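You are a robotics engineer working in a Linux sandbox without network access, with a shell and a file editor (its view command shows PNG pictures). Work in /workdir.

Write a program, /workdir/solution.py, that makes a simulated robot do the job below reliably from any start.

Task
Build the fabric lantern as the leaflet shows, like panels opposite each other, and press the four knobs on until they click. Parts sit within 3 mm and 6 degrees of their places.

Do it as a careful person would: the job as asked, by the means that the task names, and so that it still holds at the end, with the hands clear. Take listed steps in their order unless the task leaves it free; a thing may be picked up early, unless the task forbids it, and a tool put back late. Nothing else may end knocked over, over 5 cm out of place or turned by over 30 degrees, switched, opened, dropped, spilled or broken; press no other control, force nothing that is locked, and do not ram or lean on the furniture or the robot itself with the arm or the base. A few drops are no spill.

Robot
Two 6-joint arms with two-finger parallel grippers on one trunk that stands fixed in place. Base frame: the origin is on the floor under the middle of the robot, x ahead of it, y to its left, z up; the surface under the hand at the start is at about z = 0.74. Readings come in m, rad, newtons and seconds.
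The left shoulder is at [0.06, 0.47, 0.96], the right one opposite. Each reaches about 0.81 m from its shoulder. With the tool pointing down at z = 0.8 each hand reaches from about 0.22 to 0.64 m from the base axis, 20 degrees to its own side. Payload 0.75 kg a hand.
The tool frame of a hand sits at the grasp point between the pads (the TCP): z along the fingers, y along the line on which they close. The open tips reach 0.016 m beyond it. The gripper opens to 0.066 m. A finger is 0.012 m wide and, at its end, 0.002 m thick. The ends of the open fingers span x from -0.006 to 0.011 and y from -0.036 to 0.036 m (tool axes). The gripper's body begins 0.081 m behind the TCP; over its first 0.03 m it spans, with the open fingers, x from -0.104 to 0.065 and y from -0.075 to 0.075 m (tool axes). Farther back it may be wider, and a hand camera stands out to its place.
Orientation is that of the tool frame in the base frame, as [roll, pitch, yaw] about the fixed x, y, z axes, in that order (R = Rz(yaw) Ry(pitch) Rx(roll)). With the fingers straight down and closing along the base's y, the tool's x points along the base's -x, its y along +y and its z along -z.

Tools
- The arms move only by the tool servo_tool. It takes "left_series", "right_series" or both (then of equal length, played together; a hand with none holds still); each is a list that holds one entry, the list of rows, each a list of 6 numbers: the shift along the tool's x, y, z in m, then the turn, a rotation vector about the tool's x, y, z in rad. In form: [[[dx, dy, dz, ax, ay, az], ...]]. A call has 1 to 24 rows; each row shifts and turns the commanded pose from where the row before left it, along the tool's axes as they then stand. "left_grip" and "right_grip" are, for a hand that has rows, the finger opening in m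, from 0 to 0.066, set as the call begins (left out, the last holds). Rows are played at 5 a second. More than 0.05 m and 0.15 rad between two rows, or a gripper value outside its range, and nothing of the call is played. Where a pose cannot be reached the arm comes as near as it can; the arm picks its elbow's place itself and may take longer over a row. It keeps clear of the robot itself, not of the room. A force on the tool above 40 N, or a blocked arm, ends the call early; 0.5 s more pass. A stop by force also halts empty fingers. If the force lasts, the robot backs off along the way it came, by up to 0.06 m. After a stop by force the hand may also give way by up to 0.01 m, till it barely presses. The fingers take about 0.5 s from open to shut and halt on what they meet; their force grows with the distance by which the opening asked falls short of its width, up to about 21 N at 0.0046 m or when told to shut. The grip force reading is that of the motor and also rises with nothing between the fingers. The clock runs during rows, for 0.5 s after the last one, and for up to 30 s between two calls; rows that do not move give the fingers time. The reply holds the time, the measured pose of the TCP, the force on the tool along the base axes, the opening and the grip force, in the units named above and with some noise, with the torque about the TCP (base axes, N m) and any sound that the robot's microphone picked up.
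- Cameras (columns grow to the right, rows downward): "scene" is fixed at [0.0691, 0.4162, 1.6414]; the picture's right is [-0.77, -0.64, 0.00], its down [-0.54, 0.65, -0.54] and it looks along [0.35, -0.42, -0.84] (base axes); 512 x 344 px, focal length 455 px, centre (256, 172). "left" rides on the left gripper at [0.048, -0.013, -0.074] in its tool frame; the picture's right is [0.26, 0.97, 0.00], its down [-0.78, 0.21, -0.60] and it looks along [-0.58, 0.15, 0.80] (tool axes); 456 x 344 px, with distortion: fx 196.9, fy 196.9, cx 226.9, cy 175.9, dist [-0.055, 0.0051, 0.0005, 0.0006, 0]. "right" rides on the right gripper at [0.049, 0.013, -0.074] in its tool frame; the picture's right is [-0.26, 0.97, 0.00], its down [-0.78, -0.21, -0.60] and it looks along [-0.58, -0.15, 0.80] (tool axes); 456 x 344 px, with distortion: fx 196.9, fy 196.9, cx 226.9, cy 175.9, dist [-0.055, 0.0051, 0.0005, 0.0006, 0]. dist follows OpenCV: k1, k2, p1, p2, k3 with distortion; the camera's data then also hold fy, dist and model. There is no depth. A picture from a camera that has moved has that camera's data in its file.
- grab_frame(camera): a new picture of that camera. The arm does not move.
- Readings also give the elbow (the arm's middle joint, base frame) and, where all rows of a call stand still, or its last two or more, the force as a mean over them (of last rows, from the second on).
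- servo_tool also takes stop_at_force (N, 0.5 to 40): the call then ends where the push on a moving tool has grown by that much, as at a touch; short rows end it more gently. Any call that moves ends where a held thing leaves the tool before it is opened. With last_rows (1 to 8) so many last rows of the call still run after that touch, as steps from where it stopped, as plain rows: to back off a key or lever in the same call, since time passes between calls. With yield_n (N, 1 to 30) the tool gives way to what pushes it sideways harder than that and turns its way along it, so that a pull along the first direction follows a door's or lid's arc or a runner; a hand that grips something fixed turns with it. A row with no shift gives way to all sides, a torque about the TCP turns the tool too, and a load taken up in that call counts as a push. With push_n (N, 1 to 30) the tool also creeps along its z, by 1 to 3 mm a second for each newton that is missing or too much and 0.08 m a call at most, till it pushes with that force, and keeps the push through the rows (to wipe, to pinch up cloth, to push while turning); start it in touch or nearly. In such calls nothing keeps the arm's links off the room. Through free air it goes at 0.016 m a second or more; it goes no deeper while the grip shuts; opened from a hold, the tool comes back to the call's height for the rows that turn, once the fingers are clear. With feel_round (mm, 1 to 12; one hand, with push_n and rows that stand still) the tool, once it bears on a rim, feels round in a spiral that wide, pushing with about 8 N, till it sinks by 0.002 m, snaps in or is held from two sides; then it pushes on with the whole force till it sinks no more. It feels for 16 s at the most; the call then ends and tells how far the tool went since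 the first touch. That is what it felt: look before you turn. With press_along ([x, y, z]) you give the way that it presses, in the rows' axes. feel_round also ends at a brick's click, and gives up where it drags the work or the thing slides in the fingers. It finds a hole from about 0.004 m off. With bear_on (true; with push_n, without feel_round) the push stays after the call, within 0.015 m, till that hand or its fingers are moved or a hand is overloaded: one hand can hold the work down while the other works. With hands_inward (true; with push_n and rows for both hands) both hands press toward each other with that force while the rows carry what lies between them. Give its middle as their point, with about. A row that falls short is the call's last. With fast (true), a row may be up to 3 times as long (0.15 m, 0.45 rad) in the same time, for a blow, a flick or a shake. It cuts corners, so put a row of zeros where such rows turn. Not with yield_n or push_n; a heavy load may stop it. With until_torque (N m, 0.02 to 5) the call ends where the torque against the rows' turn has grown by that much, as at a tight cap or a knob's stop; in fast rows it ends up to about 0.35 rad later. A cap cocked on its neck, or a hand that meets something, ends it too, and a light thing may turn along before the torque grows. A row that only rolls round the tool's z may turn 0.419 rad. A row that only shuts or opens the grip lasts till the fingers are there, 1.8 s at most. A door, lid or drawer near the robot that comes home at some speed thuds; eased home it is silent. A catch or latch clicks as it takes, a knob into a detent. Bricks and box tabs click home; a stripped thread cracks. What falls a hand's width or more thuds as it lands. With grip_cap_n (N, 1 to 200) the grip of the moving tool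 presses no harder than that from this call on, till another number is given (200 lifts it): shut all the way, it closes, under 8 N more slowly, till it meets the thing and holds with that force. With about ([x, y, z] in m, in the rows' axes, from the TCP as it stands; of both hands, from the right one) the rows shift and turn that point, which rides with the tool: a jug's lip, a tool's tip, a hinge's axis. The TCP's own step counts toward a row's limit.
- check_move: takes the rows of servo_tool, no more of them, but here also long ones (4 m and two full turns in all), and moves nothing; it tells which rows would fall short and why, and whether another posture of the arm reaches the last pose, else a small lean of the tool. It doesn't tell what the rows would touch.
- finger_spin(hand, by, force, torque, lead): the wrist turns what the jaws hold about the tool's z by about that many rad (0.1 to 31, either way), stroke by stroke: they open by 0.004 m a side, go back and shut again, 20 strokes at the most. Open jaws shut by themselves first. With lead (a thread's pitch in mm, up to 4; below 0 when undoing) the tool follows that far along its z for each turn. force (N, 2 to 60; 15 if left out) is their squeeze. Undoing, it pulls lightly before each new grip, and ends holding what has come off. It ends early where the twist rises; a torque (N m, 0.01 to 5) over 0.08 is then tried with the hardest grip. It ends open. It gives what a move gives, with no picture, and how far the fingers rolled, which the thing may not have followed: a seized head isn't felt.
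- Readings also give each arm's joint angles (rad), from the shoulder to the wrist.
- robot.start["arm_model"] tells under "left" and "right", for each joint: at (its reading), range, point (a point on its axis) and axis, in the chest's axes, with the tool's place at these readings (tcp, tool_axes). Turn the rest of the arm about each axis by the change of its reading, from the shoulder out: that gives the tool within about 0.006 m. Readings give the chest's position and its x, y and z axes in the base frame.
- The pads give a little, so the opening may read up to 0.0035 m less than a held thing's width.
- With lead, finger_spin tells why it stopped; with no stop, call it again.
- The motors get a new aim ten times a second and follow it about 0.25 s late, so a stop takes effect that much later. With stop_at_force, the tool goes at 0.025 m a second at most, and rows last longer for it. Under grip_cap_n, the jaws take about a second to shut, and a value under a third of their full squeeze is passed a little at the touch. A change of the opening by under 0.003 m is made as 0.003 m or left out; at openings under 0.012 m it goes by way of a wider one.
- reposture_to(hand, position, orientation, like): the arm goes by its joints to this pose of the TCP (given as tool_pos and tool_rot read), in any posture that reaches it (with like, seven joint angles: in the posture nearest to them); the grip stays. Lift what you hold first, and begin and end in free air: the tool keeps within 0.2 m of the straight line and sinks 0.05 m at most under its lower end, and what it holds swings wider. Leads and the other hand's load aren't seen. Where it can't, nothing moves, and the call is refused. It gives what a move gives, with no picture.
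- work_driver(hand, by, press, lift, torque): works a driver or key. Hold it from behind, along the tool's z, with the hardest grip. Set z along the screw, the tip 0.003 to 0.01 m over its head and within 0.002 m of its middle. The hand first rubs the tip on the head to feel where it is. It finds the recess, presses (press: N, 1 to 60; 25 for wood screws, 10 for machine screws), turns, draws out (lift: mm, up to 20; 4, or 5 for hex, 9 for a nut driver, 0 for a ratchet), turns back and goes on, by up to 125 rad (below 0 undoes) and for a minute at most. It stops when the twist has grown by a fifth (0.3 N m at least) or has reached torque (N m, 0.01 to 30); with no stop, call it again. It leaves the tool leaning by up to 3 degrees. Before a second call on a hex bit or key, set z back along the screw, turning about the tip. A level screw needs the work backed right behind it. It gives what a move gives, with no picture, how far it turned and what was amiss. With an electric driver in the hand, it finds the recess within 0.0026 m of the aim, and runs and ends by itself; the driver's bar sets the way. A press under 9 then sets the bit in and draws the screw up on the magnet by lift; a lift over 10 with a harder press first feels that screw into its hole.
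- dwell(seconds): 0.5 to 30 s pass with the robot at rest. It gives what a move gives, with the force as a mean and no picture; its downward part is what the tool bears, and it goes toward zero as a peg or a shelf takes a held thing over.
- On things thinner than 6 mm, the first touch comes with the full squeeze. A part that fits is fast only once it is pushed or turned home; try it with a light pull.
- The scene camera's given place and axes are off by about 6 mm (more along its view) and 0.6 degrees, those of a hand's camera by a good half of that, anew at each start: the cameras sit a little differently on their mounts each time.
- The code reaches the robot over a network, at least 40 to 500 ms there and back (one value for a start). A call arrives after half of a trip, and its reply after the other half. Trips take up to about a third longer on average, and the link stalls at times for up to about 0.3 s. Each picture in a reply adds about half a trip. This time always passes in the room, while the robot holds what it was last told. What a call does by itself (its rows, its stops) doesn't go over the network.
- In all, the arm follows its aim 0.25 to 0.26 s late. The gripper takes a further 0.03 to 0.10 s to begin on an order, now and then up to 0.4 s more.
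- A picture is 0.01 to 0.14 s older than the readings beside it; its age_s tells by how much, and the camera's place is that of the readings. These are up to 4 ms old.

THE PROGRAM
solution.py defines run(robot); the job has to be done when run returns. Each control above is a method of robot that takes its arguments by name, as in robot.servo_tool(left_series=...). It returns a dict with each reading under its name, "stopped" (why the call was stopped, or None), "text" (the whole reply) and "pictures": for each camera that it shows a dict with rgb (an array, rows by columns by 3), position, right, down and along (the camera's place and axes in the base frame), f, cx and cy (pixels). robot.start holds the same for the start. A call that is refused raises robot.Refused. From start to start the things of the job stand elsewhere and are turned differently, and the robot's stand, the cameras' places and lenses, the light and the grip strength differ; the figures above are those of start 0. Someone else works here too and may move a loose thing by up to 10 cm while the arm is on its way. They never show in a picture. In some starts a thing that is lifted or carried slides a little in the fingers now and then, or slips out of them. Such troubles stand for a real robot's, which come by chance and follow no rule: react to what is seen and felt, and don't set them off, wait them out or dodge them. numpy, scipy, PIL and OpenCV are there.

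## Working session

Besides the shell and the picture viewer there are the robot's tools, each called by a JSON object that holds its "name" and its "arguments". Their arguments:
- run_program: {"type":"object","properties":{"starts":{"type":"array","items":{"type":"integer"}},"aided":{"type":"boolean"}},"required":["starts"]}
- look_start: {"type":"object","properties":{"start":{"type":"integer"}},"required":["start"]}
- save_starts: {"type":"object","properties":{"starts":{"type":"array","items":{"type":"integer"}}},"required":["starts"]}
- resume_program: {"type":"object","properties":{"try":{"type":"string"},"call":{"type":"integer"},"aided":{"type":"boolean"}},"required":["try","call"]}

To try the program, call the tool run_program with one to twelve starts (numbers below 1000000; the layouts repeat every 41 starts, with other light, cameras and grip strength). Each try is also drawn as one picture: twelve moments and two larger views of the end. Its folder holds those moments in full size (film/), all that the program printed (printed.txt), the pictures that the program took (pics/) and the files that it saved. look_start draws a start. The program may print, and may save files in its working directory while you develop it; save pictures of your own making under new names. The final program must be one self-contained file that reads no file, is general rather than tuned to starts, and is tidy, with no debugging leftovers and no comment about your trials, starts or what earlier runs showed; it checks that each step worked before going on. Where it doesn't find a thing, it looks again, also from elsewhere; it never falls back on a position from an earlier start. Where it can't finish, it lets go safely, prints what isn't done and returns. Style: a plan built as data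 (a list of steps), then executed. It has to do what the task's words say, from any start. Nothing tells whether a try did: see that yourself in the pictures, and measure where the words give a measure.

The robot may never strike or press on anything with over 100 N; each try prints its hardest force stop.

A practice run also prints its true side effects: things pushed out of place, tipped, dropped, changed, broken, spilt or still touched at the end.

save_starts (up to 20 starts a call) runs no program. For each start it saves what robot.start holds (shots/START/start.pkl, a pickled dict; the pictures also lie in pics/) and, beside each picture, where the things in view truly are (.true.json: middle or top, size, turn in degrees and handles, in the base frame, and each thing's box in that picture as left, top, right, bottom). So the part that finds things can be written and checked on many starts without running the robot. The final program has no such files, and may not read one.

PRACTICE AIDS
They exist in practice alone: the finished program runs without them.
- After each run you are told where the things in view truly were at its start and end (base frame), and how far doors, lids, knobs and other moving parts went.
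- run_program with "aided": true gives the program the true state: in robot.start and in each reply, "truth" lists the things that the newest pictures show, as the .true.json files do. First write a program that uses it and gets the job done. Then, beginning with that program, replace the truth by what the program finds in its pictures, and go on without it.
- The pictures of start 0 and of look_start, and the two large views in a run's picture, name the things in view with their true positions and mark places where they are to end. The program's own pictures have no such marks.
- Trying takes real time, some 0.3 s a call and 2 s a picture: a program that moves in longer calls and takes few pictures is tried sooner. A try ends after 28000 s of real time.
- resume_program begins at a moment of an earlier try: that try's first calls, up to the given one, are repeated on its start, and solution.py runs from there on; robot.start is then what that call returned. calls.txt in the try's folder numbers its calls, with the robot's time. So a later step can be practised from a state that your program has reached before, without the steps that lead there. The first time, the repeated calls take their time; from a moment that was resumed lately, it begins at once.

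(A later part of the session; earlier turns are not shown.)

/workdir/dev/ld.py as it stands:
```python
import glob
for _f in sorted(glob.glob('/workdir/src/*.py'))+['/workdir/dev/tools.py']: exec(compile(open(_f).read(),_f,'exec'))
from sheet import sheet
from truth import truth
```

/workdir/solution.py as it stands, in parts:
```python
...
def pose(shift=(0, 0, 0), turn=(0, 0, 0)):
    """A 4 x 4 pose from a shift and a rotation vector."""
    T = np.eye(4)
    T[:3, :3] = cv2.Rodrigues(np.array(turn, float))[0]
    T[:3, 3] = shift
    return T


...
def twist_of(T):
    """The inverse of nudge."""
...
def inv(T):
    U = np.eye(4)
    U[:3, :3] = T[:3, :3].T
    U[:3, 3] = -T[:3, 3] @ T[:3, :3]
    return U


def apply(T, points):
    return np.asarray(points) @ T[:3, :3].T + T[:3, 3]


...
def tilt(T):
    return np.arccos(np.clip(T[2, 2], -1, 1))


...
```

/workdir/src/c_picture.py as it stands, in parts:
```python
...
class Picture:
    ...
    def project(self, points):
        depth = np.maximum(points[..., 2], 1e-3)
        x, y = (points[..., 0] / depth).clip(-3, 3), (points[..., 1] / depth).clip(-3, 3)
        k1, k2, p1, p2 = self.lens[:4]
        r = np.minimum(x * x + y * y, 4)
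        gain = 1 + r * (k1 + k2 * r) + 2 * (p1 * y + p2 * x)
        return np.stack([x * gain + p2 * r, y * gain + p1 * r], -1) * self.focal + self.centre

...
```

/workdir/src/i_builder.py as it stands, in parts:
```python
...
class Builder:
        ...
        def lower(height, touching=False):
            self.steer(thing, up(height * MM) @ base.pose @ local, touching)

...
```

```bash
        """Where things are still to be found, the arm stays above their height."""
        missing = [0.19 if kind in RIDERS else 0.06 for kind in (POST_RACK, PANEL_RACK, TOP, CANDLE)
                   if not self.world.all(kind)]
        return Room(self.world, self.world.bodies(self.hand) + self.other.bodies(), TABLE + max(missing, default=0))

    def route(self, goal):
        """The corners of a free way to the goal, or None."""
        room, ends = self.room(), np.array([self.q, goal])
        at_ends = np.array([min(self.spare(room, q, MARGIN)) for q in ends])

        @functools.lru_cache(maxsize=None)
        def is_free(a, b):
            gone, length = 0, abs(nodes[b] - nodes[a]) @ LEVERS
            while gone < length:
                q = nodes[a] + (nodes[b] - nodes[a]) * gone / length
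                needed = min(MARGIN, *(at_ends - 2 * MM + 0.08 * abs(ends - q) @ LEVERS))
                spare = min(self.spare(room, q, 0.05)) - needed
                if spare < 0:
                    return False
                gone += spare + 0.012
            return True

        nodes = list(ends)
        for count in (0, 40, 80, 160):
            for end in RANDOM.choice(ends, count):
                q = end + RANDOM.uniform(0.1, 1) * RANDOM.normal([0, -0.5, 0.15, 0, 0, 0], [0.2, 0.2, 0.3, 0.1, 0.25, 0.2])
                if within_limits(q) and min(self.spare(room, q, 2 * MARGIN)) > MARGIN:
                    nodes.append(q)
            lengths = cdist(nodes * LEVERS, nodes * LEVERS) + 0.1
            while (after := dijkstra(lengths, indices=1, return_predecessors=True)[1])[0] >= 0:
                path = [0]
                while path[-1] != 1:
                    path.append(after[path[-1]])
                blocked = next((edge for edge in zip(path, path[1:]) if not is_free(*sorted(edge))), None)
                if blocked is None:
                    return [nodes[number] for number in path[1:]]
                lengths[blocked] = lengths[blocked[::-1]] = np.inf
        return None

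    def travel(self, goal):
        corners = self.route(goal)
        if corners is None and not self.other.held and goal is not self.parking:
            self.other.park()
            corners = self.route(goal)
        if corners is None:
            raise Trouble(f"the {self.name} arm has no free way")
        self.drive(corners, 0.8 if self.held else 1.0)

    def park(self):
        if abs(self.q - self.parking).max() > 0.05:
            self.travel(self.parking)

    def make_way_for(self, bodies):
        if any(gap(own, body, 0.06) < 0.06 for own in self.bodies() for body in bodies):
            self.park()
'''
open('src/g_arm.py','w').write(s)
s=open('src/a_geometry.py').read()
s=s.replace('from scipy.spatial import','from scipy.optimize import linear_sum_assignment\nfrom scipy.sparse.csgraph import dijkstra\nfrom scipy.spatial import')
open('src/a_geometry.py','w').write(s)
E
cat > src/h_planning.py <<'E'


# ---------------------------------------------------------------------------------------------- planning

STANDOFF, LIFT = 0.042, 0.03
Handling = namedtuple("Handling", "width opening entry hover grasps")
Carry = namedtuple("Carry", "cost thing arm grasp goal")


def grasps(height, yaws, leans, rolls=(0,), out=0):
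    """Hand poses in a thing's frame, each with a cost for its slant. Angles are in degrees here."""
    return [((lean / 25) ** 2 + (roll / 25) ** 2,
             turn_z(np.radians(yaw)) @ pose((0, out * MM, height * MM)) @ turn_x(np.radians(roll))
             @ turn_y(-np.radians(lean)) @ TOOL_DOWN @ inv(GRIP_POINT))
            for yaw, lean, roll in itertools.product(range(0, 360, 360 // yaws), leans, rolls)]


# In mm: the width between the fingers, their opening around it, and the heights above its seat
# at which the part begins to enter and at which it is clear of everything.
HANDLING = {
    BASE: Handling(45, 60, 0, 0, [grasp for out in (-45.5, 45.5)
                                  for grasp in grasps(22, 4, range(-24, 25, 8), range(-18, 19, 9), out)]),
    CUP: Handling(44, 62, 6, 20, grasps(14, 18, range(-30, 41, 10))),
    CANDLE: Handling(36, 56, 17, 31, grasps(30, 18, range(-30, 51, 10))),
    POST: Handling(18, 36, 16, 30, grasps(130, 4, range(-45, 46, 5))),
    RED_PANEL: Handling(5, 24, 140, 168, grasps(130, 2, range(-35, 36, 5))),
    TOP: Handling(10, 34, 19, 32, grasps(49, 2, range(-24, 25, 6), range(-30, 31, 6))),
    KNOB: Handling(21.6, 40, 11, 24, grasps(9.5, 18, range(-32, 41, 8))),
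}
HANDLING[CREAM_PANEL] = HANDLING[RED_PANEL]


def turnings(kind, T):
    """The poses in which a thing looks the same as at T."""
    count = kind.folds or 18
    return [T @ turn_z(2 * np.pi * k / count) for k in range(count)]


def stations(T, rise):
    """The hand's poses around a grasp at T: backed off along the fingers, and raised with the thing."""
    return [T, up(rise) @ T, T @ up(-STANDOFF), T @ up(-STANDOFF / 2), up(rise / 2) @ T]


def strain(q):
    """A cost for postures in which the arm is hard to steer."""
    if not within_limits(q):
        return np.inf
    return 2 * (max(0.95 - q[2], 0) / 0.35) ** 2 + (q[3] / 0.7) ** 2 + (max(0.6 - q[4], 0) / 0.3) ** 2 + (q[5] / 2.5) ** 2


def by_pose(function):
    """Remembers the results of function(arm, T, rise)."""
    known = {}

    def remembered(arm, T, rise):
        key = arm, rise, (T.round(5) + 0.0).tobytes()
        if key not in known:
            known[key] = function(arm, T, rise)
        return known[key]
    return remembered


def plan_carry(world, thing, goals, hover, slid=False, whim=0.0):
    """The cheapest way for one arm to bring the thing to one of the goals, given as (cost, pose), or None.

    With whim, chance has a say, so that a second attempt differs from the first.
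    """
    handling, room, lift = HANDLING[thing.kind], Room(world, world.bodies(thing)), 0 if slid else LIFT

    @by_pose
    def awkward(arm, T, rise):
        cost = strain(arm.solve(T))
        return cost if cost == np.inf else max(cost, *(strain(arm.solve(S)) for S in stations(T, rise)[1:3]))

    @by_pose
    def crowded(arm, T, rise):
        spare = np.full(3, MARGIN)
        for S in stations(T, rise):
            spare = np.minimum(spare, arm.spare(room, arm.solve(S), MARGIN, handling.opening * MM))
            if spare.min() < 0:
                return np.inf
        return 3 * ((1 - spare / MARGIN) ** 2).sum()

    start, options = thing.pose, []
    for arm, (cost, grasp) in itertools.product(world.arms, handling.grasps):
        cost += awkward(arm, start @ grasp, lift) + whim * RANDOM.random()
        if cost < np.inf:
            options += [Carry(cost + extra + awkward(arm, goal @ grasp, hover), thing, arm, grasp, goal)
                        for extra, goal in goals]
    best = Carry(np.inf, *[None] * 4)
    for option in sorted(options, key=lambda carry: carry.cost):
        cost, _, arm, grasp, goal = option
        if cost >= best.cost:
            break
        for share in (0, 1, 0.5, 0.25, 0.75) if slid else (0, 1):
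            if cost < best.cost:
                cost += crowded(arm, (between(start, goal, share) if share < 1 else goal) @ grasp, hover if share else lift)
        if cost < best.cost:
            best = option._replace(cost=cost)
    return best if best.arm else None


def plan_view(world, arms, points, worth, distances, bodies=None):
    """The arm and posture that show most of the points; worth(eye) rates each point from a camera's place.

    The bodies stand for the other arm where that is going to move.
    """
    options, wanted = [], worth(None)
    for arm in arms:
        others = world.bodies(arm.other.hand) + (arm.other.bodies() if bodies is None else bodies)
        room = Room(world, others, arm.room().floor)
        for target in [None, *RANDOM.choice(points, 260 // len(arms), p=wanted / wanted.sum())]:
            q = arm.q if target is None else view_of(arm, target, RANDOM.uniform(*distances))
            if target is None or strain(q) < 9:
                fingers = arm.bodies(q)[0]
                camera = fingers.pose @ arm.camera.local
                value = worth(camera[:3, 3]) @ in_view(arm.picture, camera, [fingers, *others], points)[1]
                if target is not None or bodies is not None:
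                    options.append((value / (1 + 0.15 * np.sqrt(abs(q - arm.q) @ LEVERS)), arm, q, room))
    for value, arm, q, room in sorted(options, key=lambda option: -option[0]):
        if value > 0 and forward(arm.side, q)[0, 3] < 0.57 and min(arm.spare(room, q, 0.04)) > 0.025:
            return arm, q
    return None, None


def view_of(arm, target, distance):
    """A random posture in which the arm's camera faces the target."""
    outward = target - shoulder(arm.side)
    yaw = np.arctan2(outward[1], outward[0])
    turn = turn_z(yaw + RANDOM.normal(0, 0.6)) @ turn_y(RANDOM.uniform(-1.7, 0.1)) @ TOOL_DOWN
    sight = unit(np.array([RANDOM.normal(0, 0.2), RANDOM.normal(-0.15, 0.2), 1]))
    return arm.solve(pose(target) @ turn @ turn_z(RANDOM.normal(0, 0.7)) @ pose(-apply(arm.camera.local, distance * sight)))
E
cat > src/i_builder.py <<'E'


# ------------------------------------------------------------------------------------------------ skills

SITES = [(0.29, -0.07), (0.28, -0.05), (0.31, -0.07), (0.28, -0.03), (0.33, -0.06)]
LOOSE_KINDS = (CUP, CANDLE, KNOB, TOP)


class Seat:
    """The place of a part on the base: in mm from the base's middle, after so many quarter turns."""

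    def __init__(self, kind, place, turns=0):
        self.kind, self.local = kind, turn_z(turns * QUARTER) @ pose(np.array(place) * MM)


class Builder:
    def __init__(self, robot):
        self.world = World()
        self.arms = [Arm(robot, self.world, name) for name in ("left", "right")]
        self.keep_clear, self.whim = [], 0.0
        for arm in self.arms:
            arm.see(robot.start["pictures"][arm.name])
        for arm in self.arms:
            arm.take_command()

    @property
    def base(self):
        return self.find(BASE)[0]

    # Looking

    def view(self, points, worth, distances):
        free = [arm for arm in self.arms if not arm.held]
        arm, q = plan_view(self.world, free, points, worth, distances)
        if arm:
            arm.travel(q)
            arm.look()

    def scan(self):
        """Takes the picture that shows most of the table not seen lately."""
        if self.world.unseen.mean() < 0.04:
            self.world.unseen += 0.3
        unseen = self.world.unseen
        self.view(CELLS, lambda eye: unseen if eye is None else unseen * sharpness(eye, CELLS), (0.25, 0.42))

    def examine(self, *things):
        """Takes a close picture of the things; of posts and panels, of the sides that are still in doubt."""
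        faces = []
        for thing in things:
            if thing.kind in (POST, *PANELS):
                sides = [k for k in range(4) if thing.identified or thing.clues[k % 2] <= thing.clues[k % 2 + 2]]
                faces += [thing.pose @ turn_z(side * QUARTER) @ pose((0.01, 0, height))
                          for side in (sides if thing.kind is POST else (1, 3)) for height in (0.04, 0.08, 0.12)]
            else:
                faces += [pose(point + [0, 0, MM]) @ turn_y(-QUARTER)
                          for point in apply(thing.pose, RANDOM.choice(thing.kind.points, 8))]
        points, normals = np.array(faces)[:, :3, 3], np.array(faces)[:, :3, 0]

        def worth(eye):
            if eye is None:
                return np.ones(len(points))
            return np.clip(0.2 * ((eye - points) * normals).sum(1) / norm(eye - points, axis=1) ** 2, 0, 1) ** 2
        self.view(points, worth, (0.14, 0.3))

    def find(self, kind, count=1):
        """The things of a kind that are not built in, looked for until there are so many."""
        for attempt in range(30):
            things = [thing for thing in self.world.all(kind) if not thing.seat]
            doubtful = [thing for thing in things if thing.sightings < 2 or thing.misses >= 1 or not thing.identified]
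            if len(things) - len(doubtful) >= count and (not doubtful or attempt > 8):
                return [thing for thing in things if thing not in doubtful]
            if doubtful and len(things) >= count:
                self.examine(*doubtful)
            else:
                self.scan()
        raise Trouble(f"no {kind.name} was found")

    def survey(self):
        for _ in range(12):
            if self.world.unseen.mean() > 0.14:
                self.scan()
        for kind, count in {**KIT, POST: 4, RED_PANEL: 2, CREAM_PANEL: 2}.items():
            self.find(kind, count)

    # Handling

    def approach(self, carry):
        """Brings the open fingers around the thing, looking at it on the way."""
        _, thing, arm, grasp, goal = carry
        planned = thing.pose
        arm.other.make_way_for([body for T in stations(planned @ grasp, LIFT) for body in arm.bodies(arm.solve(T))])
        arm.grip(HANDLING[thing.kind].opening * MM)
        arm.travel(arm.solve(planned @ grasp @ up(-STANDOFF)))
        thing.loosen(*thing.play(0.5, 0.005))
        arm.look()
        if thing not in self.world.things or thing.misses >= 1 or norm((thing.pose - planned)[:3, 3]) > 0.012:
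            raise Trouble(f"the {thing.kind.name} is not where it was")
        if norm((inv(thing.pose @ grasp) @ arm.hand.pose)[:2, 3]) > 3 * MM:
            arm.aim(thing.pose @ grasp @ up(-STANDOFF))
            arm.look()
        arm.aim(thing.pose @ grasp @ up(-6 * MM))
        for _ in range(3):
            arm.aim(thing.pose @ grasp)
            if norm((arm.hand.pose - thing.pose @ grasp)[:3, 3]) < 1.3 * MM:
                break

    def seize(self, carry):
        _, thing, arm, _, _ = carry
        handling = HANDLING[thing.kind]
        self.approach(carry)
        arm.grip(0)
        if abs(arm.opening / MM + 1 - handling.width) > 2.5:
            self.let_go(arm, handling)
            thing.loosen(*thing.play(5, 0.05))
            thing.misses = 1
            raise Trouble(f"the fingers missed the {thing.kind.name}")
        grip = inv(thing.pose) @ arm.hand.pose @ GRIP_POINT
        off_centre = (inv(carry.grasp @ GRIP_POINT) @ grip)[1, 3]
        thing.attach(arm.hand, [MM, 0.4 * MM, MM, 0.02, 0.03, 0.02], GRIP_POINT @ pose((0, off_centre, 0)) @ inv(grip),
                     arm.hand.pose @ GRIP_POINT)
        arm.held, arm.held_opening, thing.seat = thing, arm.opening, None

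    def pick(self, carry):
        self.seize(carry)
        carry.arm.aim(up(LIFT) @ carry.arm.hand.pose, carry.thing.local, touching=True)

    @staticmethod
    def let_go(arm, handling):
        arm.held = None
        arm.push(0)
        arm.grip(handling.opening * MM)
        arm.aim(arm.hand.pose @ up(-STANDOFF))

    @staticmethod
    def steer(thing, T, touching=False):
        thing.holder.aim(T @ inv(thing.local), thing.local, touching)

    def leave_on_table(self, thing, goal):
        arm = thing.holder
        place = pose((thing.pose - goal)[:3, 3] * [1, 1, 0]) @ goal
        thing.attach(None, spread(0.1, 0.1, 0.001, 0), place)
        thing.loosen(*thing.play(3, 0.04))
        self.let_go(arm, HANDLING[thing.kind])
        arm.look()

    def look_at_load(self, arm, slide):
        """Looks at a held thing, which may have slid in the fingers by about so many mm."""
        arm.held.loosen(slide * np.array([MM, 0.1 * MM, MM, 0.004, 0.02, 0.004]), arm.hand.pose @ GRIP_POINT)
        arm.look()

    def set_aside(self, thing):
        """Puts a thing on a free spot from which it is easy to take."""
        room = Room(self.world, self.world.bodies(thing) + self.keep_clear, -np.inf)
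        tall = Room(self.world, [t.body for t in self.world.all(POST, *PANELS) if t is not thing], -np.inf)
        bare = cv2.erode(np.uint8(self.world.is_table).reshape(GRID.shape[:2]), np.ones((3, 1)), borderValue=0)
        goals = []
        for cell in GRID[bare > 0]:
            body = Body(thing.kind, on_table(*cell[:2], heading(thing.pose)))
            spare, reach = room.clearance(body, 0.05), min(norm((cell - shoulder(side))[:2]) for side in (1, -1))
            if spare > 0.02 and reach < 0.58 and cell[0] > 0.24:
                goals.append((40 * (0.05 - spare) + 30 * (0.1 - tall.clearance(body, 0.1)) + norm(cell - thing.middle)
                              + 10 * max(reach - 0.5, 0), body.pose))
        goals = sorted(goals, key=lambda goal: goal[0])
        for some in (goals[:6], goals[6::len(goals) // 16 + 1]):
            turned = [(cost, T) for cost, spot in some for T in turnings(thing.kind, spot)]
            if carry := plan_carry(self.world, thing, turned, LIFT, whim=self.whim):
                break
        else:
            raise Trouble(f"there is no way to move the {thing.kind.name}")
        arm = carry.arm
        self.pick(carry)
        self.carry_over(arm, carry.goal, LIFT)
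        self.steer(thing, up(5 * MM) @ carry.goal)
        self.steer(thing, up(-2 * MM) @ carry.goal, touching=True)
        self.leave_on_table(thing, carry.goal)

    def carry_over(self, arm, goal, hover):
        T = goal @ inv(arm.held.local)
        arm.other.make_way_for([body for S in stations(T, hover) for body in arm.bodies(arm.solve(S))])
        arm.travel(arm.solve(up(hover) @ T))
        self.look_at_load(arm, 2)

    # The steps

    def bring_base(self):
        """Slides the base to where both arms reach all of it, with its x axis pointing away from the left arm."""
        sites = [on_table(x, y, np.arctan2(y - shoulder(1)[1], x - shoulder(1)[0])) for x, y in SITES]
        for _ in range(12):
            base = self.base
            for site, turns in itertools.product(sites, range(4)):
                off = twist_of(inv(site) @ base.pose @ turn_z(turns * QUARTER))
                if norm(off[:2]) < 0.012 and abs(off[5]) < 0.12:
                    base.rename_sides(turn_z(turns * QUARTER))
                    self.keep_clear = [Body(WORK_SPACE, base.pose)]
                    return
            racks = [rack.body for rack in self.world.all(*RIDERS)]
            goals = [(3 * rank + abs(heading(inv(base.pose) @ T)), T) for rank, site in enumerate(sites)
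                     for T in turnings(BASE, site) if abs(heading(inv(base.pose) @ T)) < 1.6]
            goals += [(cost + 15, pose(RANDOM.normal(0, 0.03, 3) * [1, 1, 0]) @ between(base.pose, T, RANDOM.uniform(0.3, 0.8)))
                      for cost, T in goals[:2] for _ in range(6)]
            goals = [(cost, T) for cost, T in goals if not any(self.blocks(rack, base, T) for rack in racks)]
            carry = plan_carry(self.world, base, goals, 0, slid=True, whim=self.whim)
            if carry is None:
                raise Trouble("there is no way to slide the base")
            lane = [between(base.pose, carry.goal, share) for share in np.linspace(0, 1, 6)]
            self.keep_clear = [Body(WORK_SPACE, sites[0]), *(Body(BASE, T) for T in lane)]
            if in_way := [thing for thing in self.world.all(*LOOSE_KINDS) if self.blocks(thing.body, base, carry.goal)]:
                self.set_aside(max(in_way, key=lambda thing: thing.middle[2] + self.whim * RANDOM.random()))
                continue
            carry.arm.other.make_way_for([body for T in lane for body in carry.arm.bodies(carry.arm.solve(T @ carry.grasp))])
            self.seize(carry)
            self.steer(base, up(-MM) @ carry.goal, touching=True)
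            self.leave_on_table(base, carry.goal)
        raise Trouble("the base did not come to its place")

    @staticmethod
    def blocks(body, base, goal):
        gaps = [gap(body, Body(BASE, between(base.pose, goal, share)), 0.02) for share in np.linspace(0, 1, 14)]
        return min(gaps) < min(0.014, gaps[0] - 2 * MM)

    def clear_work_space(self):
        for thing in self.world.all(KNOB, TOP):
            if gap(thing.body, self.base.body, 0.1) < (0.055 if thing.kind is KNOB else 0.015):
                self.set_aside(thing)

    def part_in(self, seat):
        return next((thing for thing in self.world.things if thing.seat is seat), None)

    def choose(self, seat):
        """The carry that fills the seat. A post is chosen so that the others fit the remaining corners."""
        things, seats = self.find(seat.kind), [seat]
        if seat.kind is POST:
            seats += [other for other in POST_SEATS if other is not seat and not self.part_in(other)][:len(things) - 1]
        carries = [[plan_carry(self.world, thing, [(0, T) for T in turnings(seat.kind, self.base.pose @ each.local)],
                               HANDLING[seat.kind].hover * MM, whim=self.whim) for thing in things] for each in seats]
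        chosen = linear_sum_assignment([[carry.cost if carry else 1000 for carry in row] for row in carries])[1][0]
        return things[chosen], carries[0][chosen]

    def fit(self, seat):
        """Brings a part to its seat and makes sure that it sits there."""
        for _ in range(3):
            thing, carry = self.choose(seat)
            if carry:
                break
            self.set_aside(thing)
        else:
            raise Trouble(f"there is no way to bring the {seat.kind.name} to its seat")
        arm, base, handling = carry.arm, self.base, HANDLING[seat.kind]
        local = inv(base.pose) @ carry.goal
        self.pick(carry)
        self.carry_over(arm, base.pose @ local, handling.hover * MM)
        watcher = self.post_watcher(arm, base.pose @ local, handling)
        self.insert(thing, base, local, watcher)
        if seat.kind is KNOB:
            self.press(arm)
        thing.attach(base, spread(1, 1.5, 0.015, 0.02 * (seat.kind.folds > 0)))
        self.let_go(arm, handling)
        base.loosen(*base.play(0.5, 0.005))
        looks = self.world.looks
        for viewer in filter(None, (watcher, arm)):
            viewer.look()
        if thing.seen <= looks:
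            self.examine(thing)
        off = twist_of(inv(local) @ thing.local)
        if thing.seen <= looks or norm(off[:3]) > 2.5 * MM or norm(off[3:5]) > 0.08:
            raise Trouble(f"the {seat.kind.name} does not sit in its place")
        thing.attach(base, spread(0.3, 0.15, 0.003, 0.025 * (seat.kind is POST) + 0.004), local)
        thing.seat = seat

    def post_watcher(self, arm, goal, handling):
        """Brings the other hand's camera to where it sees the held thing enter from the side."""
        thing, entry = arm.held, up((handling.entry + 3) * MM) @ goal
        foot = thing.kind.points[thing.kind.points[:, 2] < thing.kind.points[:, 2].min() + 0.012]
        points = apply(entry, RANDOM.choice(foot, 40))
        bodies = [body for T in stations(goal @ inv(thing.local), handling.hover * MM)[:3] for body in arm.bodies(arm.solve(T))]

        def worth(eye):
            if eye is None:
                return np.ones(len(points))
            return np.minimum(norm(unit(eye - points)[:, :2], axis=1), 0.9) / norm(eye - points, axis=1).clip(0.14)
        watcher, q = plan_view(self.world, [arm.other], points, worth, (0.13, 0.3), [*bodies, Body(thing.kind, entry)])
        if watcher and q is not watcher.q:
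            watcher.travel(q)
        return watcher

    def insert(self, thing, base, local, watcher):
        """Lowers the held thing to the pose local on the base, in light tries until it enters."""
        arm, handling = thing.holder, HANDLING[thing.kind]

        def lower(height, touching=False):
            self.steer(thing, up(height * MM) @ base.pose @ local, touching)

        def look():
            base.loosen(*base.play(0.2, 0.002))
            self.look_at_load(arm, 0.4)
            if watcher:
                watcher.look()

        def off():
            return (inv(base.pose @ local) @ thing.pose)[:3, 3] / MM

        if watcher:
            watcher.look()
        if norm(off()[:2]) > 1.5:
            lower(handling.hover - 3)
        for attempt in range(12):
            lower(handling.entry + 4)
            if attempt % 2 == 0:
                look()
            if norm(off()[:2]) > 2:
                lower(handling.entry + 3)
            lower(handling.entry - 6, touching=True)
            if off()[2] < handling.entry - 3:
                break
        else:
            raise Trouble(f"the {thing.kind.name} did not enter")
        for depth in (2, 4, 7):
            if off()[2] > 1:
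                lower(-depth, touching=True)

    def press(self, arm):
        clicks = arm.clicks
        for force in (10, 18, 26):
            arm.push(force)
            if arm.clicks > clicks:
                return

    def recover(self):
        """Frees the hands after a step has failed."""
        for arm in self.arms:
            if arm.held:
                thing = arm.held
                self.let_go(arm, HANDLING[thing.kind])
                self.world.forget(thing)

    def withdraw(self):
        for arm in self.arms:
            arm.park()
E
cat > src/j_plan.py <<'E'


# -------------------------------------------------------------------------------------------------- plan

Step = namedtuple("Step", "text action arguments", defaults=[()])
POST_TOP = BASE_TOP + POST_LENGTH
POST_SEATS = [Seat(POST, (-SOCKET, -SOCKET, BASE_TOP), turns) for turns in (1, 2, 0, 3)]
PLAN = [
    Step("find all parts", Builder.survey),
    Step("lay the base between the arms", Builder.bring_base),
    Step("set the cup into the base", Builder.fit, [Seat(CUP, (0, 0, 18))]),
    Step("set the candle into the cup", Builder.fit, [Seat(CANDLE, (0, 0, 21))]),
    Step("clear the space around the base", Builder.clear_work_space),
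    *(Step(f"stand post {number} in its socket", Builder.fit, [seat]) for number, seat in enumerate(POST_SEATS, 1)),
    *(Step(f"slide {kind.name} {number} into the grooves", Builder.fit, [Seat(kind, (0, -SOCKET, BASE_TOP), side)])
      for kind, sides in ((RED_PANEL, (1, 3)), (CREAM_PANEL, (0, 2))) for number, side in enumerate(sides, 1)),
    Step("lay the top frame on the pins", Builder.fit, [Seat(TOP, (0, 0, POST_TOP), 1)]),
    *(Step(f"press knob {turns + 1} on", Builder.fit, [Seat(KNOB, (-SOCKET, -SOCKET, POST_TOP + PLATE), turns)])
      for turns in range(4)),
    Step("take the hands away", Builder.withdraw),
]
ATTEMPTS = 4


def carry_out(builder, step):
    """Tries a step until it works; returns the last trouble if it never does."""
    for attempt in range(ATTEMPTS):
        builder.whim = attempt
        try:
            builder.recover()
            step.action(builder, *step.arguments)
            return None
        except Trouble as trouble:
            last = trouble
            print(f"{step.text}: {trouble}")
    return last


def run(robot):
    builder = Builder(robot)
    for number, step in enumerate(PLAN):
        if carry_out(builder, step):
            carry_out(builder, PLAN[-1])
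            print("Not done: " + "; ".join(left.text for left in PLAN[number:-1]))
            return
    print("The lantern is built.")
E
python - <<'E'
s=open('/workdir/src/b_shapes.py').read()
s=s.replace('FOREARM_SHAPE =','WORK_SPACE = Kind("work space", 4, Solid(GREEN, box(120, 120, 0, 220), rough=True), step=0.05)\nFOREARM_SHAPE =')
open('/workdir/src/b_shapes.py','w').write(s)
E
cat > dev/kinsim.py <<'E'
# kinematic dry run of the whole plan with true poses and no pictures
exec(open('/workdir/dev/ld.py').read())
def dry(S,verbose):
    o=pickle.load(open(f'/workdir/shots/{S}/start.pkl','rb'));n=dict(looks=0,rows=0,calls=0);log=[]
    def see(a,d): a.picture=Picture(d,(135,152,130))
    def look(a):
        n['looks']+=1;a.world.looks+=1
        for t in a.world.things: t.seen=a.world.looks;t.sightings=5;t.identified=True;t.misses=0
    def send(a,rows,**k):
        n['rows']+=len(rows);n['calls']+=1;a.links.move(a.command);a.reading=forward(a.side,a.q)
        for v in k.values(): a.opening=v or (HANDLING[cur[0].thing.kind].width-1)*MM
    def tc(a): a.command=a.q
    cur=[None]
    def seize(b,c):
        cur[0]=c;log.append('%s:%s%.0f/%.0f'%(c.thing.kind.name[:3],c.arm.name[0].upper(),180-np.degrees(tilt(c.grasp)),c.cost));_seize(b,c)
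    def pw(b,arm,goal,h):
        w=_pw(b,arm,goal,h)
        if w: d=w.camera.pose[:3,3]-goal[:3,3]-[0,0,h.entry*MM];log[-1]+='(%.0f,%.0f)'%(norm(d)*100,np.degrees(np.arcsin(unit(d)[2])))*verbose
        else: log[-1]+='(none)'
        return w
    Arm.see,Arm.look,Arm.send,Arm.take_command,Arm.lead=see,look,send,tc,lambda a,q,w:0*q;Builder.seize=seize;Builder.press=lambda *a:None;Builder.post_watcher=pw
    b=Builder(Stub(o));w=b.world;T=truth(S);from_truth(w,T);w.is_table[:]=(CELLS[:,0]>.2)&(CELLS[:,1]>-.6);w.leaflet=CELLS[(CELLS[:,0]>.66)&(abs(CELLS[:,1]+.04)<.21)];look(b.arms[0]);t=time.time()
    Arm.room=lambda a:Room(a.world,a.world.bodies(a.hand)+a.other.bodies())
    for st in PLAN[1:]:
        if st.arguments and not [x for x in w.all(st.arguments[0].kind) if not x.seat]: continue
        try: st.action(b,*st.arguments)
        except Trouble as e: log.append('FAIL %s: %s'%(st.text,e));break
    print(S,'%.0fs'%(time.time()-t),'L%d T%.0f'%(n['looks'],n['rows']*.2+n['calls']*.9),' '.join(log),flush=True)
_seize=Builder.seize;_pw=Builder.post_watcher
if __name__=='__main__':
    for S in sys.argv[1:]: dry(int(S),len(sys.argv)<5)
E
OMP_NUM_THREADS=1 python dev/kinsim.py 0 1
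```

```text
0 42s L111 T604 cup:L0/1 bas:R0/1 cup:L10/4(31,45) can:R10/1(none) kno:L16/5 pos:L25/2(28,36) pos:L25/1(31,32) pos:L5/1(36,27) pos:L5/0(39,25) red:R0/0(23,-7) red:R5/1(24,18) cre:R0/0(32,24) cre:R10/1(23,-4) top:L19/1(24,29) kno:L0/4(23,6) kno:R24/5(24,18) kno:R24/7(23,40) kno:L8/5(28,34)
1 34s L111 T620 kno:L0/3 kno:R0/3 bas:R26/7 cup:R0/2(30,35) can:R0/1(31,38) pos:L25/2(17,22) pos:L30/2(21,16) pos:L15/2(none) pos:L10/1(30,11) red:R0/0(26,16) red:R5/0(23,12) cre:R0/0(28,12) cre:R10/1(23,23) top:L19/1(29,-0) kno:R0/3(29,20) kno:R8/4(26,-2) kno:L24/7(22,11) kno:L8/4(26,15)
```

```bash
cd /workdir; ls runs/011_start2 runs/011_start2/pics | head -20; cat > dev/wrap.py <<'E'


# ==== dev wrapper ====
import pickle,sys,time,os,traceback
np.set_printoptions(suppress=True,linewidth=220,precision=1)
D=dict(t=0,n=0,depth=0,rec=[],b=None,pic=0,moves=[],truth=[]);FITS=[]
def log(*a): print('%6.1f c%d'%(D['t'],D['n']),' '*D['depth'],*a,flush=True)
def strip(o): return {k:({h:{a:b for a,b in d.items() if a!='rgb'} for h,d in v.items()} if k=='pictures' and v else v) for k,v in o.items()}
class Rec:
    def __init__(s,robot): s.r=robot;s.start=robot.start;s.Refused=robot.Refused;D['rec'].append(('start',{},robot.start))
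    def __getattr__(s,n):
        def f(**k):
            o=getattr(s.r,n)(**k);D['n']+=1;D['t']=o.get('t',D['t']);D['rec'].append((n,k,strip(o)));D['last']=o
            if o.get('truth'): D['truth']=o['truth']
            for line in o['text'].split('\n'):
                if any(x in line.lower() for x in('click','thud','sound','out of reach','stopped','heard','microphone','left the')): log('TEXT',line[:260])
            if o.get('stopped'): log('STOPPED',o['stopped'])
            return o
        return f
def short(x):
    if isinstance(x,Thing): return x.kind.name+str((x.middle*1e3).round())
    if isinstance(x,Carry): return '%s %s cost %.1f lean %.0f goal %s'%(short(x.thing),x.arm.name,x.cost,180-np.degrees(tilt(x.grasp)),(x.goal[:3,3]*1e3).round())
    if isinstance(x,(Arm,Kind)): return x.name
    if isinstance(x,Seat): return x.kind.name+str(x.local[:3,3]*1e3)
    if isinstance(x,(int,float,str,bool)): return str(x)
    return ''
def trace(c,*names):
    for n in names:
        if not hasattr(c,n): continue
        def mk(n,f,static):
            def g(*a,**k):
                log('>'+n,*[short(x) for x in a]);D['depth']+=1
                try: return f(*a,**k)
                finally: D['depth']-=1
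            return staticmethod(g) if static else g
        setattr(c,n,mk(n,getattr(c,n),isinstance(c.__dict__[n],staticmethod)))
def after(c,n):
    def deco(h):
        f=getattr(c,n)
        setattr(c,n,lambda *a,**k:h(f,*a,**k))
    return deco
def offs():
    if 'ins' not in D: return ''
    th,base,local=D['ins'];return 'OFF %s'%(twist_of(inv(base.pose@local)@th.pose)*1e3)
@after(Builder,'__init__')
def _(f,s,*a): D['b']=s;f(s,*a)
@after(Builder,'insert')
def _(f,s,th,base,local,*a,**k): D['ins']=th,base,local;return f(s,th,base,local,*a,**k)
@after(Builder,'fit')
def _(f,s,*a):
    try: return f(s,*a)
    finally: D.pop('ins',0)
@after(Matcher,'fit')
def _(f,s,*a,**k):
    m=f(s,*a,**k)
    if m: o,ok=s.last;FITS.append((s.kind,m,o,ok,s.picture.project(apply(m.pose,o.points))))
    return m
def overlay(rgb,fits,s=2):
    im=cv2.resize((255*(rgb[...,::-1]/255.)**.75).astype('u1'),None,fx=s,fy=s,interpolation=cv2.INTER_CUBIC)
    for k,m,o,f,px in fits:
        for u,ok,mat in zip(px,f,o.materials):
            cv2.circle(im,tuple(int(round(x)) for x in((u+.5)*s-.5)),1,((255,255,0) if mat==LIGHT else (0,255,0)) if ok else (255,0,255),-1)
        cv2.putText(im,'%s %.2f'%(k.name[:3],m.quality),tuple(int(x) for x in px.mean(0)*s),0,.45,(0,255,255))
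    return im
@after(World,'track')
def _(f,s,arm,p,th):
    n=len(FITS);f(s,arm,p,th)
    if FITS[n:]:
        best=max(FITS[n:],key=lambda x:x[1].quality);D['shown'].append(best)
        D['q'].append('%s%s%s:%s'%('*'*bool(th.holder),th.kind.name[:3] if 'rack' not in th.kind.name else 'RK','' if th.seen==s.looks else '!','/'.join('%.0f'%(100*x[1].quality) for x in FITS[n:])))
@after(World,'admit')
def _(f,s,*a):
    n=len(s.things);r=f(s,*a)
    if r: log('FOUND',short(s.things[n]),'tilt %.0f'%np.degrees(tilt(s.things[n].pose)));D['shown'].append(FITS[-1])
    return r
@after(Arm,'see')
def _(f,s,d):
    FITS.clear();D['q']=[];D['shown']=[];f(s,d)
    log('look',s.name[0],offs(),' '.join(D['q']))
    if not D.get('quiet'): cv2.imwrite('o%04d%s.jpg'%(D['n'],s.name[0]),overlay(d['rgb'],D['shown']),[1,88])
@after(Arm,'send')
def _(f,s,rows,**k):
    q0=s.q
    try: f(s,rows,**k)
    finally:
        o=D['last'];log('move',s.name[0],len(rows),(s.hand.pose@GRIP_POINT)[:3,3]*1e3,'F',np.array(o[s.name+'_wrist_force']),'open %.1f'%(s.opening*1e3),offs() if s.held else '')
@after(Arm,'drive')
def _(f,s,corners,pace=1.,touching=False):
    st=([s.q]+list(corners))[-2];f(s,corners,pace,touching)
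    D['moves'].append((s.side,st,corners[-1],s.command,s.q,touching,pace,s.held and s.held.kind.name,D['n']))
trace(Builder,'scan','examine','survey','seize','let_go','set_aside','carry_over','bring_base','clear_work_space','fit','insert','press','withdraw','post_watcher')
trace(Arm,'park','push','take_command','drop');trace(World,'forget')
_run=run
def run(robot):
    out=sys.stdout;sys.stdout=open('log.txt','w');t=time.time()
    try: _run(Rec(robot))
    except Exception: traceback.print_exc(file=sys.stdout)
    finally:
        log('real %.0f cpu %.0f'%(time.time()-t,time.process_time()));pickle.dump((D['rec'],D['moves']),open('rec2.pkl','wb'));sys.stdout=out
E
cat > dev/build.sh <<'E'
#!/bin/sh
# build.sh [final | python snippet to append]
cd /workdir
if [ "$1" = final ]; then cat src/*.py | grep -v 'self.last = ' > solution.py; else { cat src/*.py; } | sed 's/Builder\.\([a-z_]*\)\([,)]\)/(lambda *a: Builder.\1(*a))\2/' > solution.py; cat dev/wrap.py >> solution.py; echo "$1" >> solution.py; fi
python -c "import solution" && wc -l solution.py
E
chmod +x dev/build.sh; dev/build.sh 'PLAN[7:-1]=[]; ATTEMPTS=2'; (OMP_NUM_THREADS=1 nohup python dev/kinsim.py $(seq 2 40) > /tmp/kin.txt 2>&1 &)
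```

```text
runs/011_start2:
calls.txt
film
film.png
log.txt
pics
printed.txt
rec.pkl
solution.py

runs/011_start2/pics:
000_left.json
000_left.png
000_right.json
000_right.png
000_scene.json
000_scene.png
003_scene.json
003_scene.png
004_left.json
1827 solution.py
```

{"name": "run_program", "arguments": {"starts": [0,1,2,3]}}

```text
start 0: the program ran to its end; ended at 443 s after 259 calls; force stops 0; side effects: none; picture: runs/015_start0/film.png
truly, at the start (base frame, m): lantern base middle [0.305, -0.102, 0.752], turned -2.0 degrees; brass candle cup middle [0.335, 0.053, 0.75], turned 78.0 degrees; battery candle middle [0.493, -0.084, 0.769], turned 92.0 degrees; grooved post middle [0.518, 0.323, 0.835], turned 174.0 degrees; red lantern panel middle [0.44, -0.256, 0.815], turned -16.0 degrees; grooved post middle [0.513, 0.271, 0.835], turned 84.0 degrees; cream lantern panel middle [0.429, -0.296, 0.815], turned -16.0 degrees; grooved post middle [0.507, 0.219, 0.835], turned 84.0 degrees; red lantern panel middle [0.416, -0.342, 0.815], turned -16.0 degrees; grooved post middle [0.502, 0.168, 0.835], turned 174.0 degrees; cream lantern panel middle [0.401, -0.395, 0.815], turned -16.0 degrees; lantern top frame middle [0.291, 0.261, 0.768], turned -20.0 degrees; red knob middle [0.261, 0.048, 0.749], turned -30.0 degrees; red knob middle [0.412, 0.026, 0.749], turned -135.0 degrees; red knob middle [0.538, -0.03, 0.749], turned -31.0 degrees; red knob middle [0.246, -0.252, 0.749], turned -173.0 degrees
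truly, at the end (base frame, m): lantern base middle [0.3, -0.072, 0.752], turned 21.0 degrees; brass candle cup middle [0.3, -0.071, 0.767], turned 138.0 degrees; battery candle middle [0.301, -0.07, 0.79], turned 119.0 degrees; grooved post middle [0.518, 0.323, 0.835], turned 174.0 degrees; red lantern panel middle [0.44, -0.256, 0.815], turned -16.0 degrees; grooved post middle [0.289, -0.215, 0.762], turned 24.0 degrees; cream lantern panel middle [0.429, -0.296, 0.815], turned -16.0 degrees; grooved post middle [0.312, -0.21, 0.761], turned 25.0 degrees; red lantern panel middle [0.416, -0.342, 0.815], turned -16.0 degrees; grooved post middle [0.502, 0.168, 0.835], turned 174.0 degrees; cream lantern panel middle [0.401, -0.395, 0.815], turned -16.0 degrees; lantern top frame middle [0.291, 0.261, 0.768], turned -20.0 degrees; red knob middle [0.289, 0.123, 0.749], turned -70.0 degrees; red knob middle [0.412, 0.026, 0.749], turned -135.0 degrees; red knob middle [0.538, -0.03, 0.749], turned -31.0 degrees; red knob middle [0.246, -0.252, 0.749], turned -173.0 degrees

start 1: the program ran to its end; ended at 485 s after 219 calls; force stops 0; side effects: none; picture: runs/015_start1/film.png
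truly, at the start (base frame, m): lantern base middle [0.573, -0.004, 0.752], turned -155.0 degrees; brass candle cup middle [0.342, -0.187, 0.75], turned -90.0 degrees; battery candle middle [0.393, -0.363, 0.769], turned -171.0 degrees; grooved post middle [0.597, 0.301, 0.835], turned -178.0 degrees; red lantern panel middle [0.539, -0.263, 0.815], turned 4.0 degrees; grooved post middle [0.598, 0.249, 0.835], turned 92.0 degrees; cream lantern panel middle [0.541, -0.304, 0.815], turned 4.0 degrees; grooved post middle [0.6, 0.197, 0.835], turned 92.0 degrees; red lantern panel middle [0.544, -0.352, 0.815], turned 4.0 degrees; grooved post middle [0.602, 0.145, 0.835], turned -178.0 degrees; cream lantern panel middle [0.548, -0.406, 0.815], turned 4.0 degrees; lantern top frame middle [0.44, 0.257, 0.768], turned -20.0 degrees; red knob middle [0.442, 0.048, 0.749], turned -119.0 degrees; red knob middle [0.437, -0.053, 0.749], turned 135.0 degrees; red knob middle [0.595, -0.192, 0.749], turned -137.0 degrees; red knob middle [0.429, 0.13, 0.749], turned -138.0 degrees
truly, at the end (base frame, m): lantern base middle [0.296, -0.072, 0.751], turned -68.0 degrees; brass candle cup middle [0.296, -0.072, 0.766], turned -83.0 degrees; battery candle middle [0.296, -0.072, 0.79], turned -175.0 degrees; grooved post middle [0.597, 0.301, 0.835], turned -178.0 degrees; red lantern panel middle [0.539, -0.263, 0.815], turned 4.0 degrees; grooved post middle [0.598, 0.249, 0.835], turned 92.0 degrees; cream lantern panel middle [0.541, -0.304, 0.815], turned 4.0 degrees; grooved post middle [0.6, 0.197, 0.835], turned 92.0 degrees; red lantern panel middle [0.544, -0.352, 0.815], turned 4.0 degrees; grooved post middle [0.602, 0.145, 0.835], turned -178.0 degrees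; cream lantern panel middle [0.548, -0.406, 0.815], turned 4.0 degrees; lantern top frame middle [0.44, 0.257, 0.768], turned -20.0 degrees; red knob middle [0.313, 0.143, 0.749], turned -139.0 degrees; red knob middle [0.367, -0.283, 0.749], turned 110.0 degrees; red knob middle [0.595, -0.192, 0.749], turned -137.0 degrees; red knob middle [0.429, 0.13, 0.749], turned -138.0 degrees

start 2: the program ran to its end; ended at 388 s after 197 calls; force stops 0; side effects: none; picture: runs/015_start2/film.png
truly, at the start (base frame, m): lantern base middle [0.439, -0.079, 0.752], turned -96.0 degrees; brass candle cup middle [0.335, -0.245, 0.75], turned -40.0 degrees; battery candle middle [0.463, 0.061, 0.769], turned -67.0 degrees; grooved post middle [0.492, 0.34, 0.835], turned 175.0 degrees; red lantern panel middle [0.505, -0.264, 0.815], turned -23.0 degrees; grooved post middle [0.487, 0.288, 0.835], turned 85.0 degrees; cream lantern panel middle [0.489, -0.302, 0.815], turned -23.0 degrees; grooved post middle [0.483, 0.236, 0.835], turned 85.0 degrees; red lantern panel middle [0.471, -0.347, 0.815], turned -23.0 degrees; grooved post middle [0.479, 0.185, 0.835], turned 175.0 degrees; cream lantern panel middle [0.45, -0.397, 0.815], turned -23.0 degrees; lantern top frame middle [0.343, 0.265, 0.768], turned 98.0 degrees; red knob middle [0.268, -0.088, 0.749], turned 69.0 degrees; red knob middle [0.33, 0.008, 0.749], turned 72.0 degrees; red knob middle [0.304, 0.06, 0.749], turned 112.0 degrees; red knob middle [0.417, 0.127, 0.749], turned -89.0 degrees
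truly, at the end (base frame, m): lantern base middle [0.302, -0.075, 0.752], turned -69.0 degrees; brass candle cup middle [0.302, -0.075, 0.767], turned -35.0 degrees; battery candle middle [0.302, -0.075, 0.79], turned -85.0 degrees; grooved post middle [0.366, -0.103, 0.835], turned 111.0 degrees; red lantern panel middle [0.505, -0.264, 0.815], turned -23.0 degrees; grooved post middle [0.273, -0.139, 0.835], turned 22.0 degrees; cream lantern panel middle [0.489, -0.302, 0.815], turned -23.0 degrees; grooved post middle [0.483, 0.237, 0.835], turned 85.0 degrees; red lantern panel middle [0.471, -0.347, 0.815], turned -23.0 degrees; grooved post middle [0.479, 0.185, 0.835], turned 175.0 degrees; cream lantern panel middle [0.45, -0.397, 0.815], turned -23.0 degrees; lantern top frame middle [0.343, 0.265, 0.768], turned 98.0 degrees; red knob middle [0.318, -0.485, 0.749], turned 69.0 degrees; red knob middle [0.322, 0.14, 0.749], turned 72.0 degrees; red knob middle [0.372, 0.413, 0.749], turned 171.0 degrees; red knob middle [0.417, 0.127, 0.749], turned -89.0 degrees

start 3: the program ran to its end; ended at 449 s after 278 calls; force stops 0; side effects: none; picture: runs/015_start3/film.png
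truly, at the start (base frame, m): lantern base middle [0.311, -0.286, 0.752], turned 9.0 degrees; brass candle cup middle [0.522, -0.069, 0.75], turned 32.0 degrees; battery candle middle [0.606, 0.076, 0.769], turned 21.0 degrees; grooved post middle [0.567, 0.379, 0.835], turned -168.0 degrees; red lantern panel middle [0.558, -0.185, 0.815], turned -29.0 degrees; grooved post middle [0.578, 0.328, 0.835], turned 102.0 degrees; cream lantern panel middle [0.538, -0.222, 0.815], turned -29.0 degrees; grooved post middle [0.588, 0.277, 0.835], turned 102.0 degrees; red lantern panel middle [0.515, -0.264, 0.815], turned -29.0 degrees; grooved post middle [0.598, 0.226, 0.835], turned -168.0 degrees; cream lantern panel middle [0.488, -0.311, 0.815], turned -29.0 degrees; lantern top frame middle [0.489, 0.06, 0.768], turned 92.0 degrees; red knob middle [0.469, 0.215, 0.749], turned -141.0 degrees; red knob middle [0.367, 0.046, 0.749], turned -74.0 degrees; red knob middle [0.36, 0.102, 0.749], turned 68.0 degrees; red knob middle [0.432, 0.367, 0.749], turned -69.0 degrees
truly, at the end (base frame, m): lantern base middle [0.294, -0.081, 0.752], turned 22.0 degrees; brass candle cup middle [0.294, -0.08, 0.767], turned 48.0 degrees; battery candle middle [0.294, -0.081, 0.79], turned -26.0 degrees; grooved post middle [0.567, 0.379, 0.835], turned -168.0 degrees; red lantern panel middle [0.558, -0.185, 0.815], turned -29.0 degrees; grooved post middle [0.316, -0.165, 0.768], turned 112.0 degrees; cream lantern panel middle [0.538, -0.222, 0.815], turned -29.0 degrees; grooved post middle [0.291, -0.221, 0.762], turned 26.0 degrees; red lantern panel middle [0.515, -0.264, 0.815], turned -29.0 degrees; grooved post middle [0.598, 0.226, 0.835], turned -168.0 degrees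; cream lantern panel middle [0.488, -0.311, 0.815], turned -29.0 degrees; lantern top frame middle [0.489, 0.06, 0.768], turned 92.0 degrees
```

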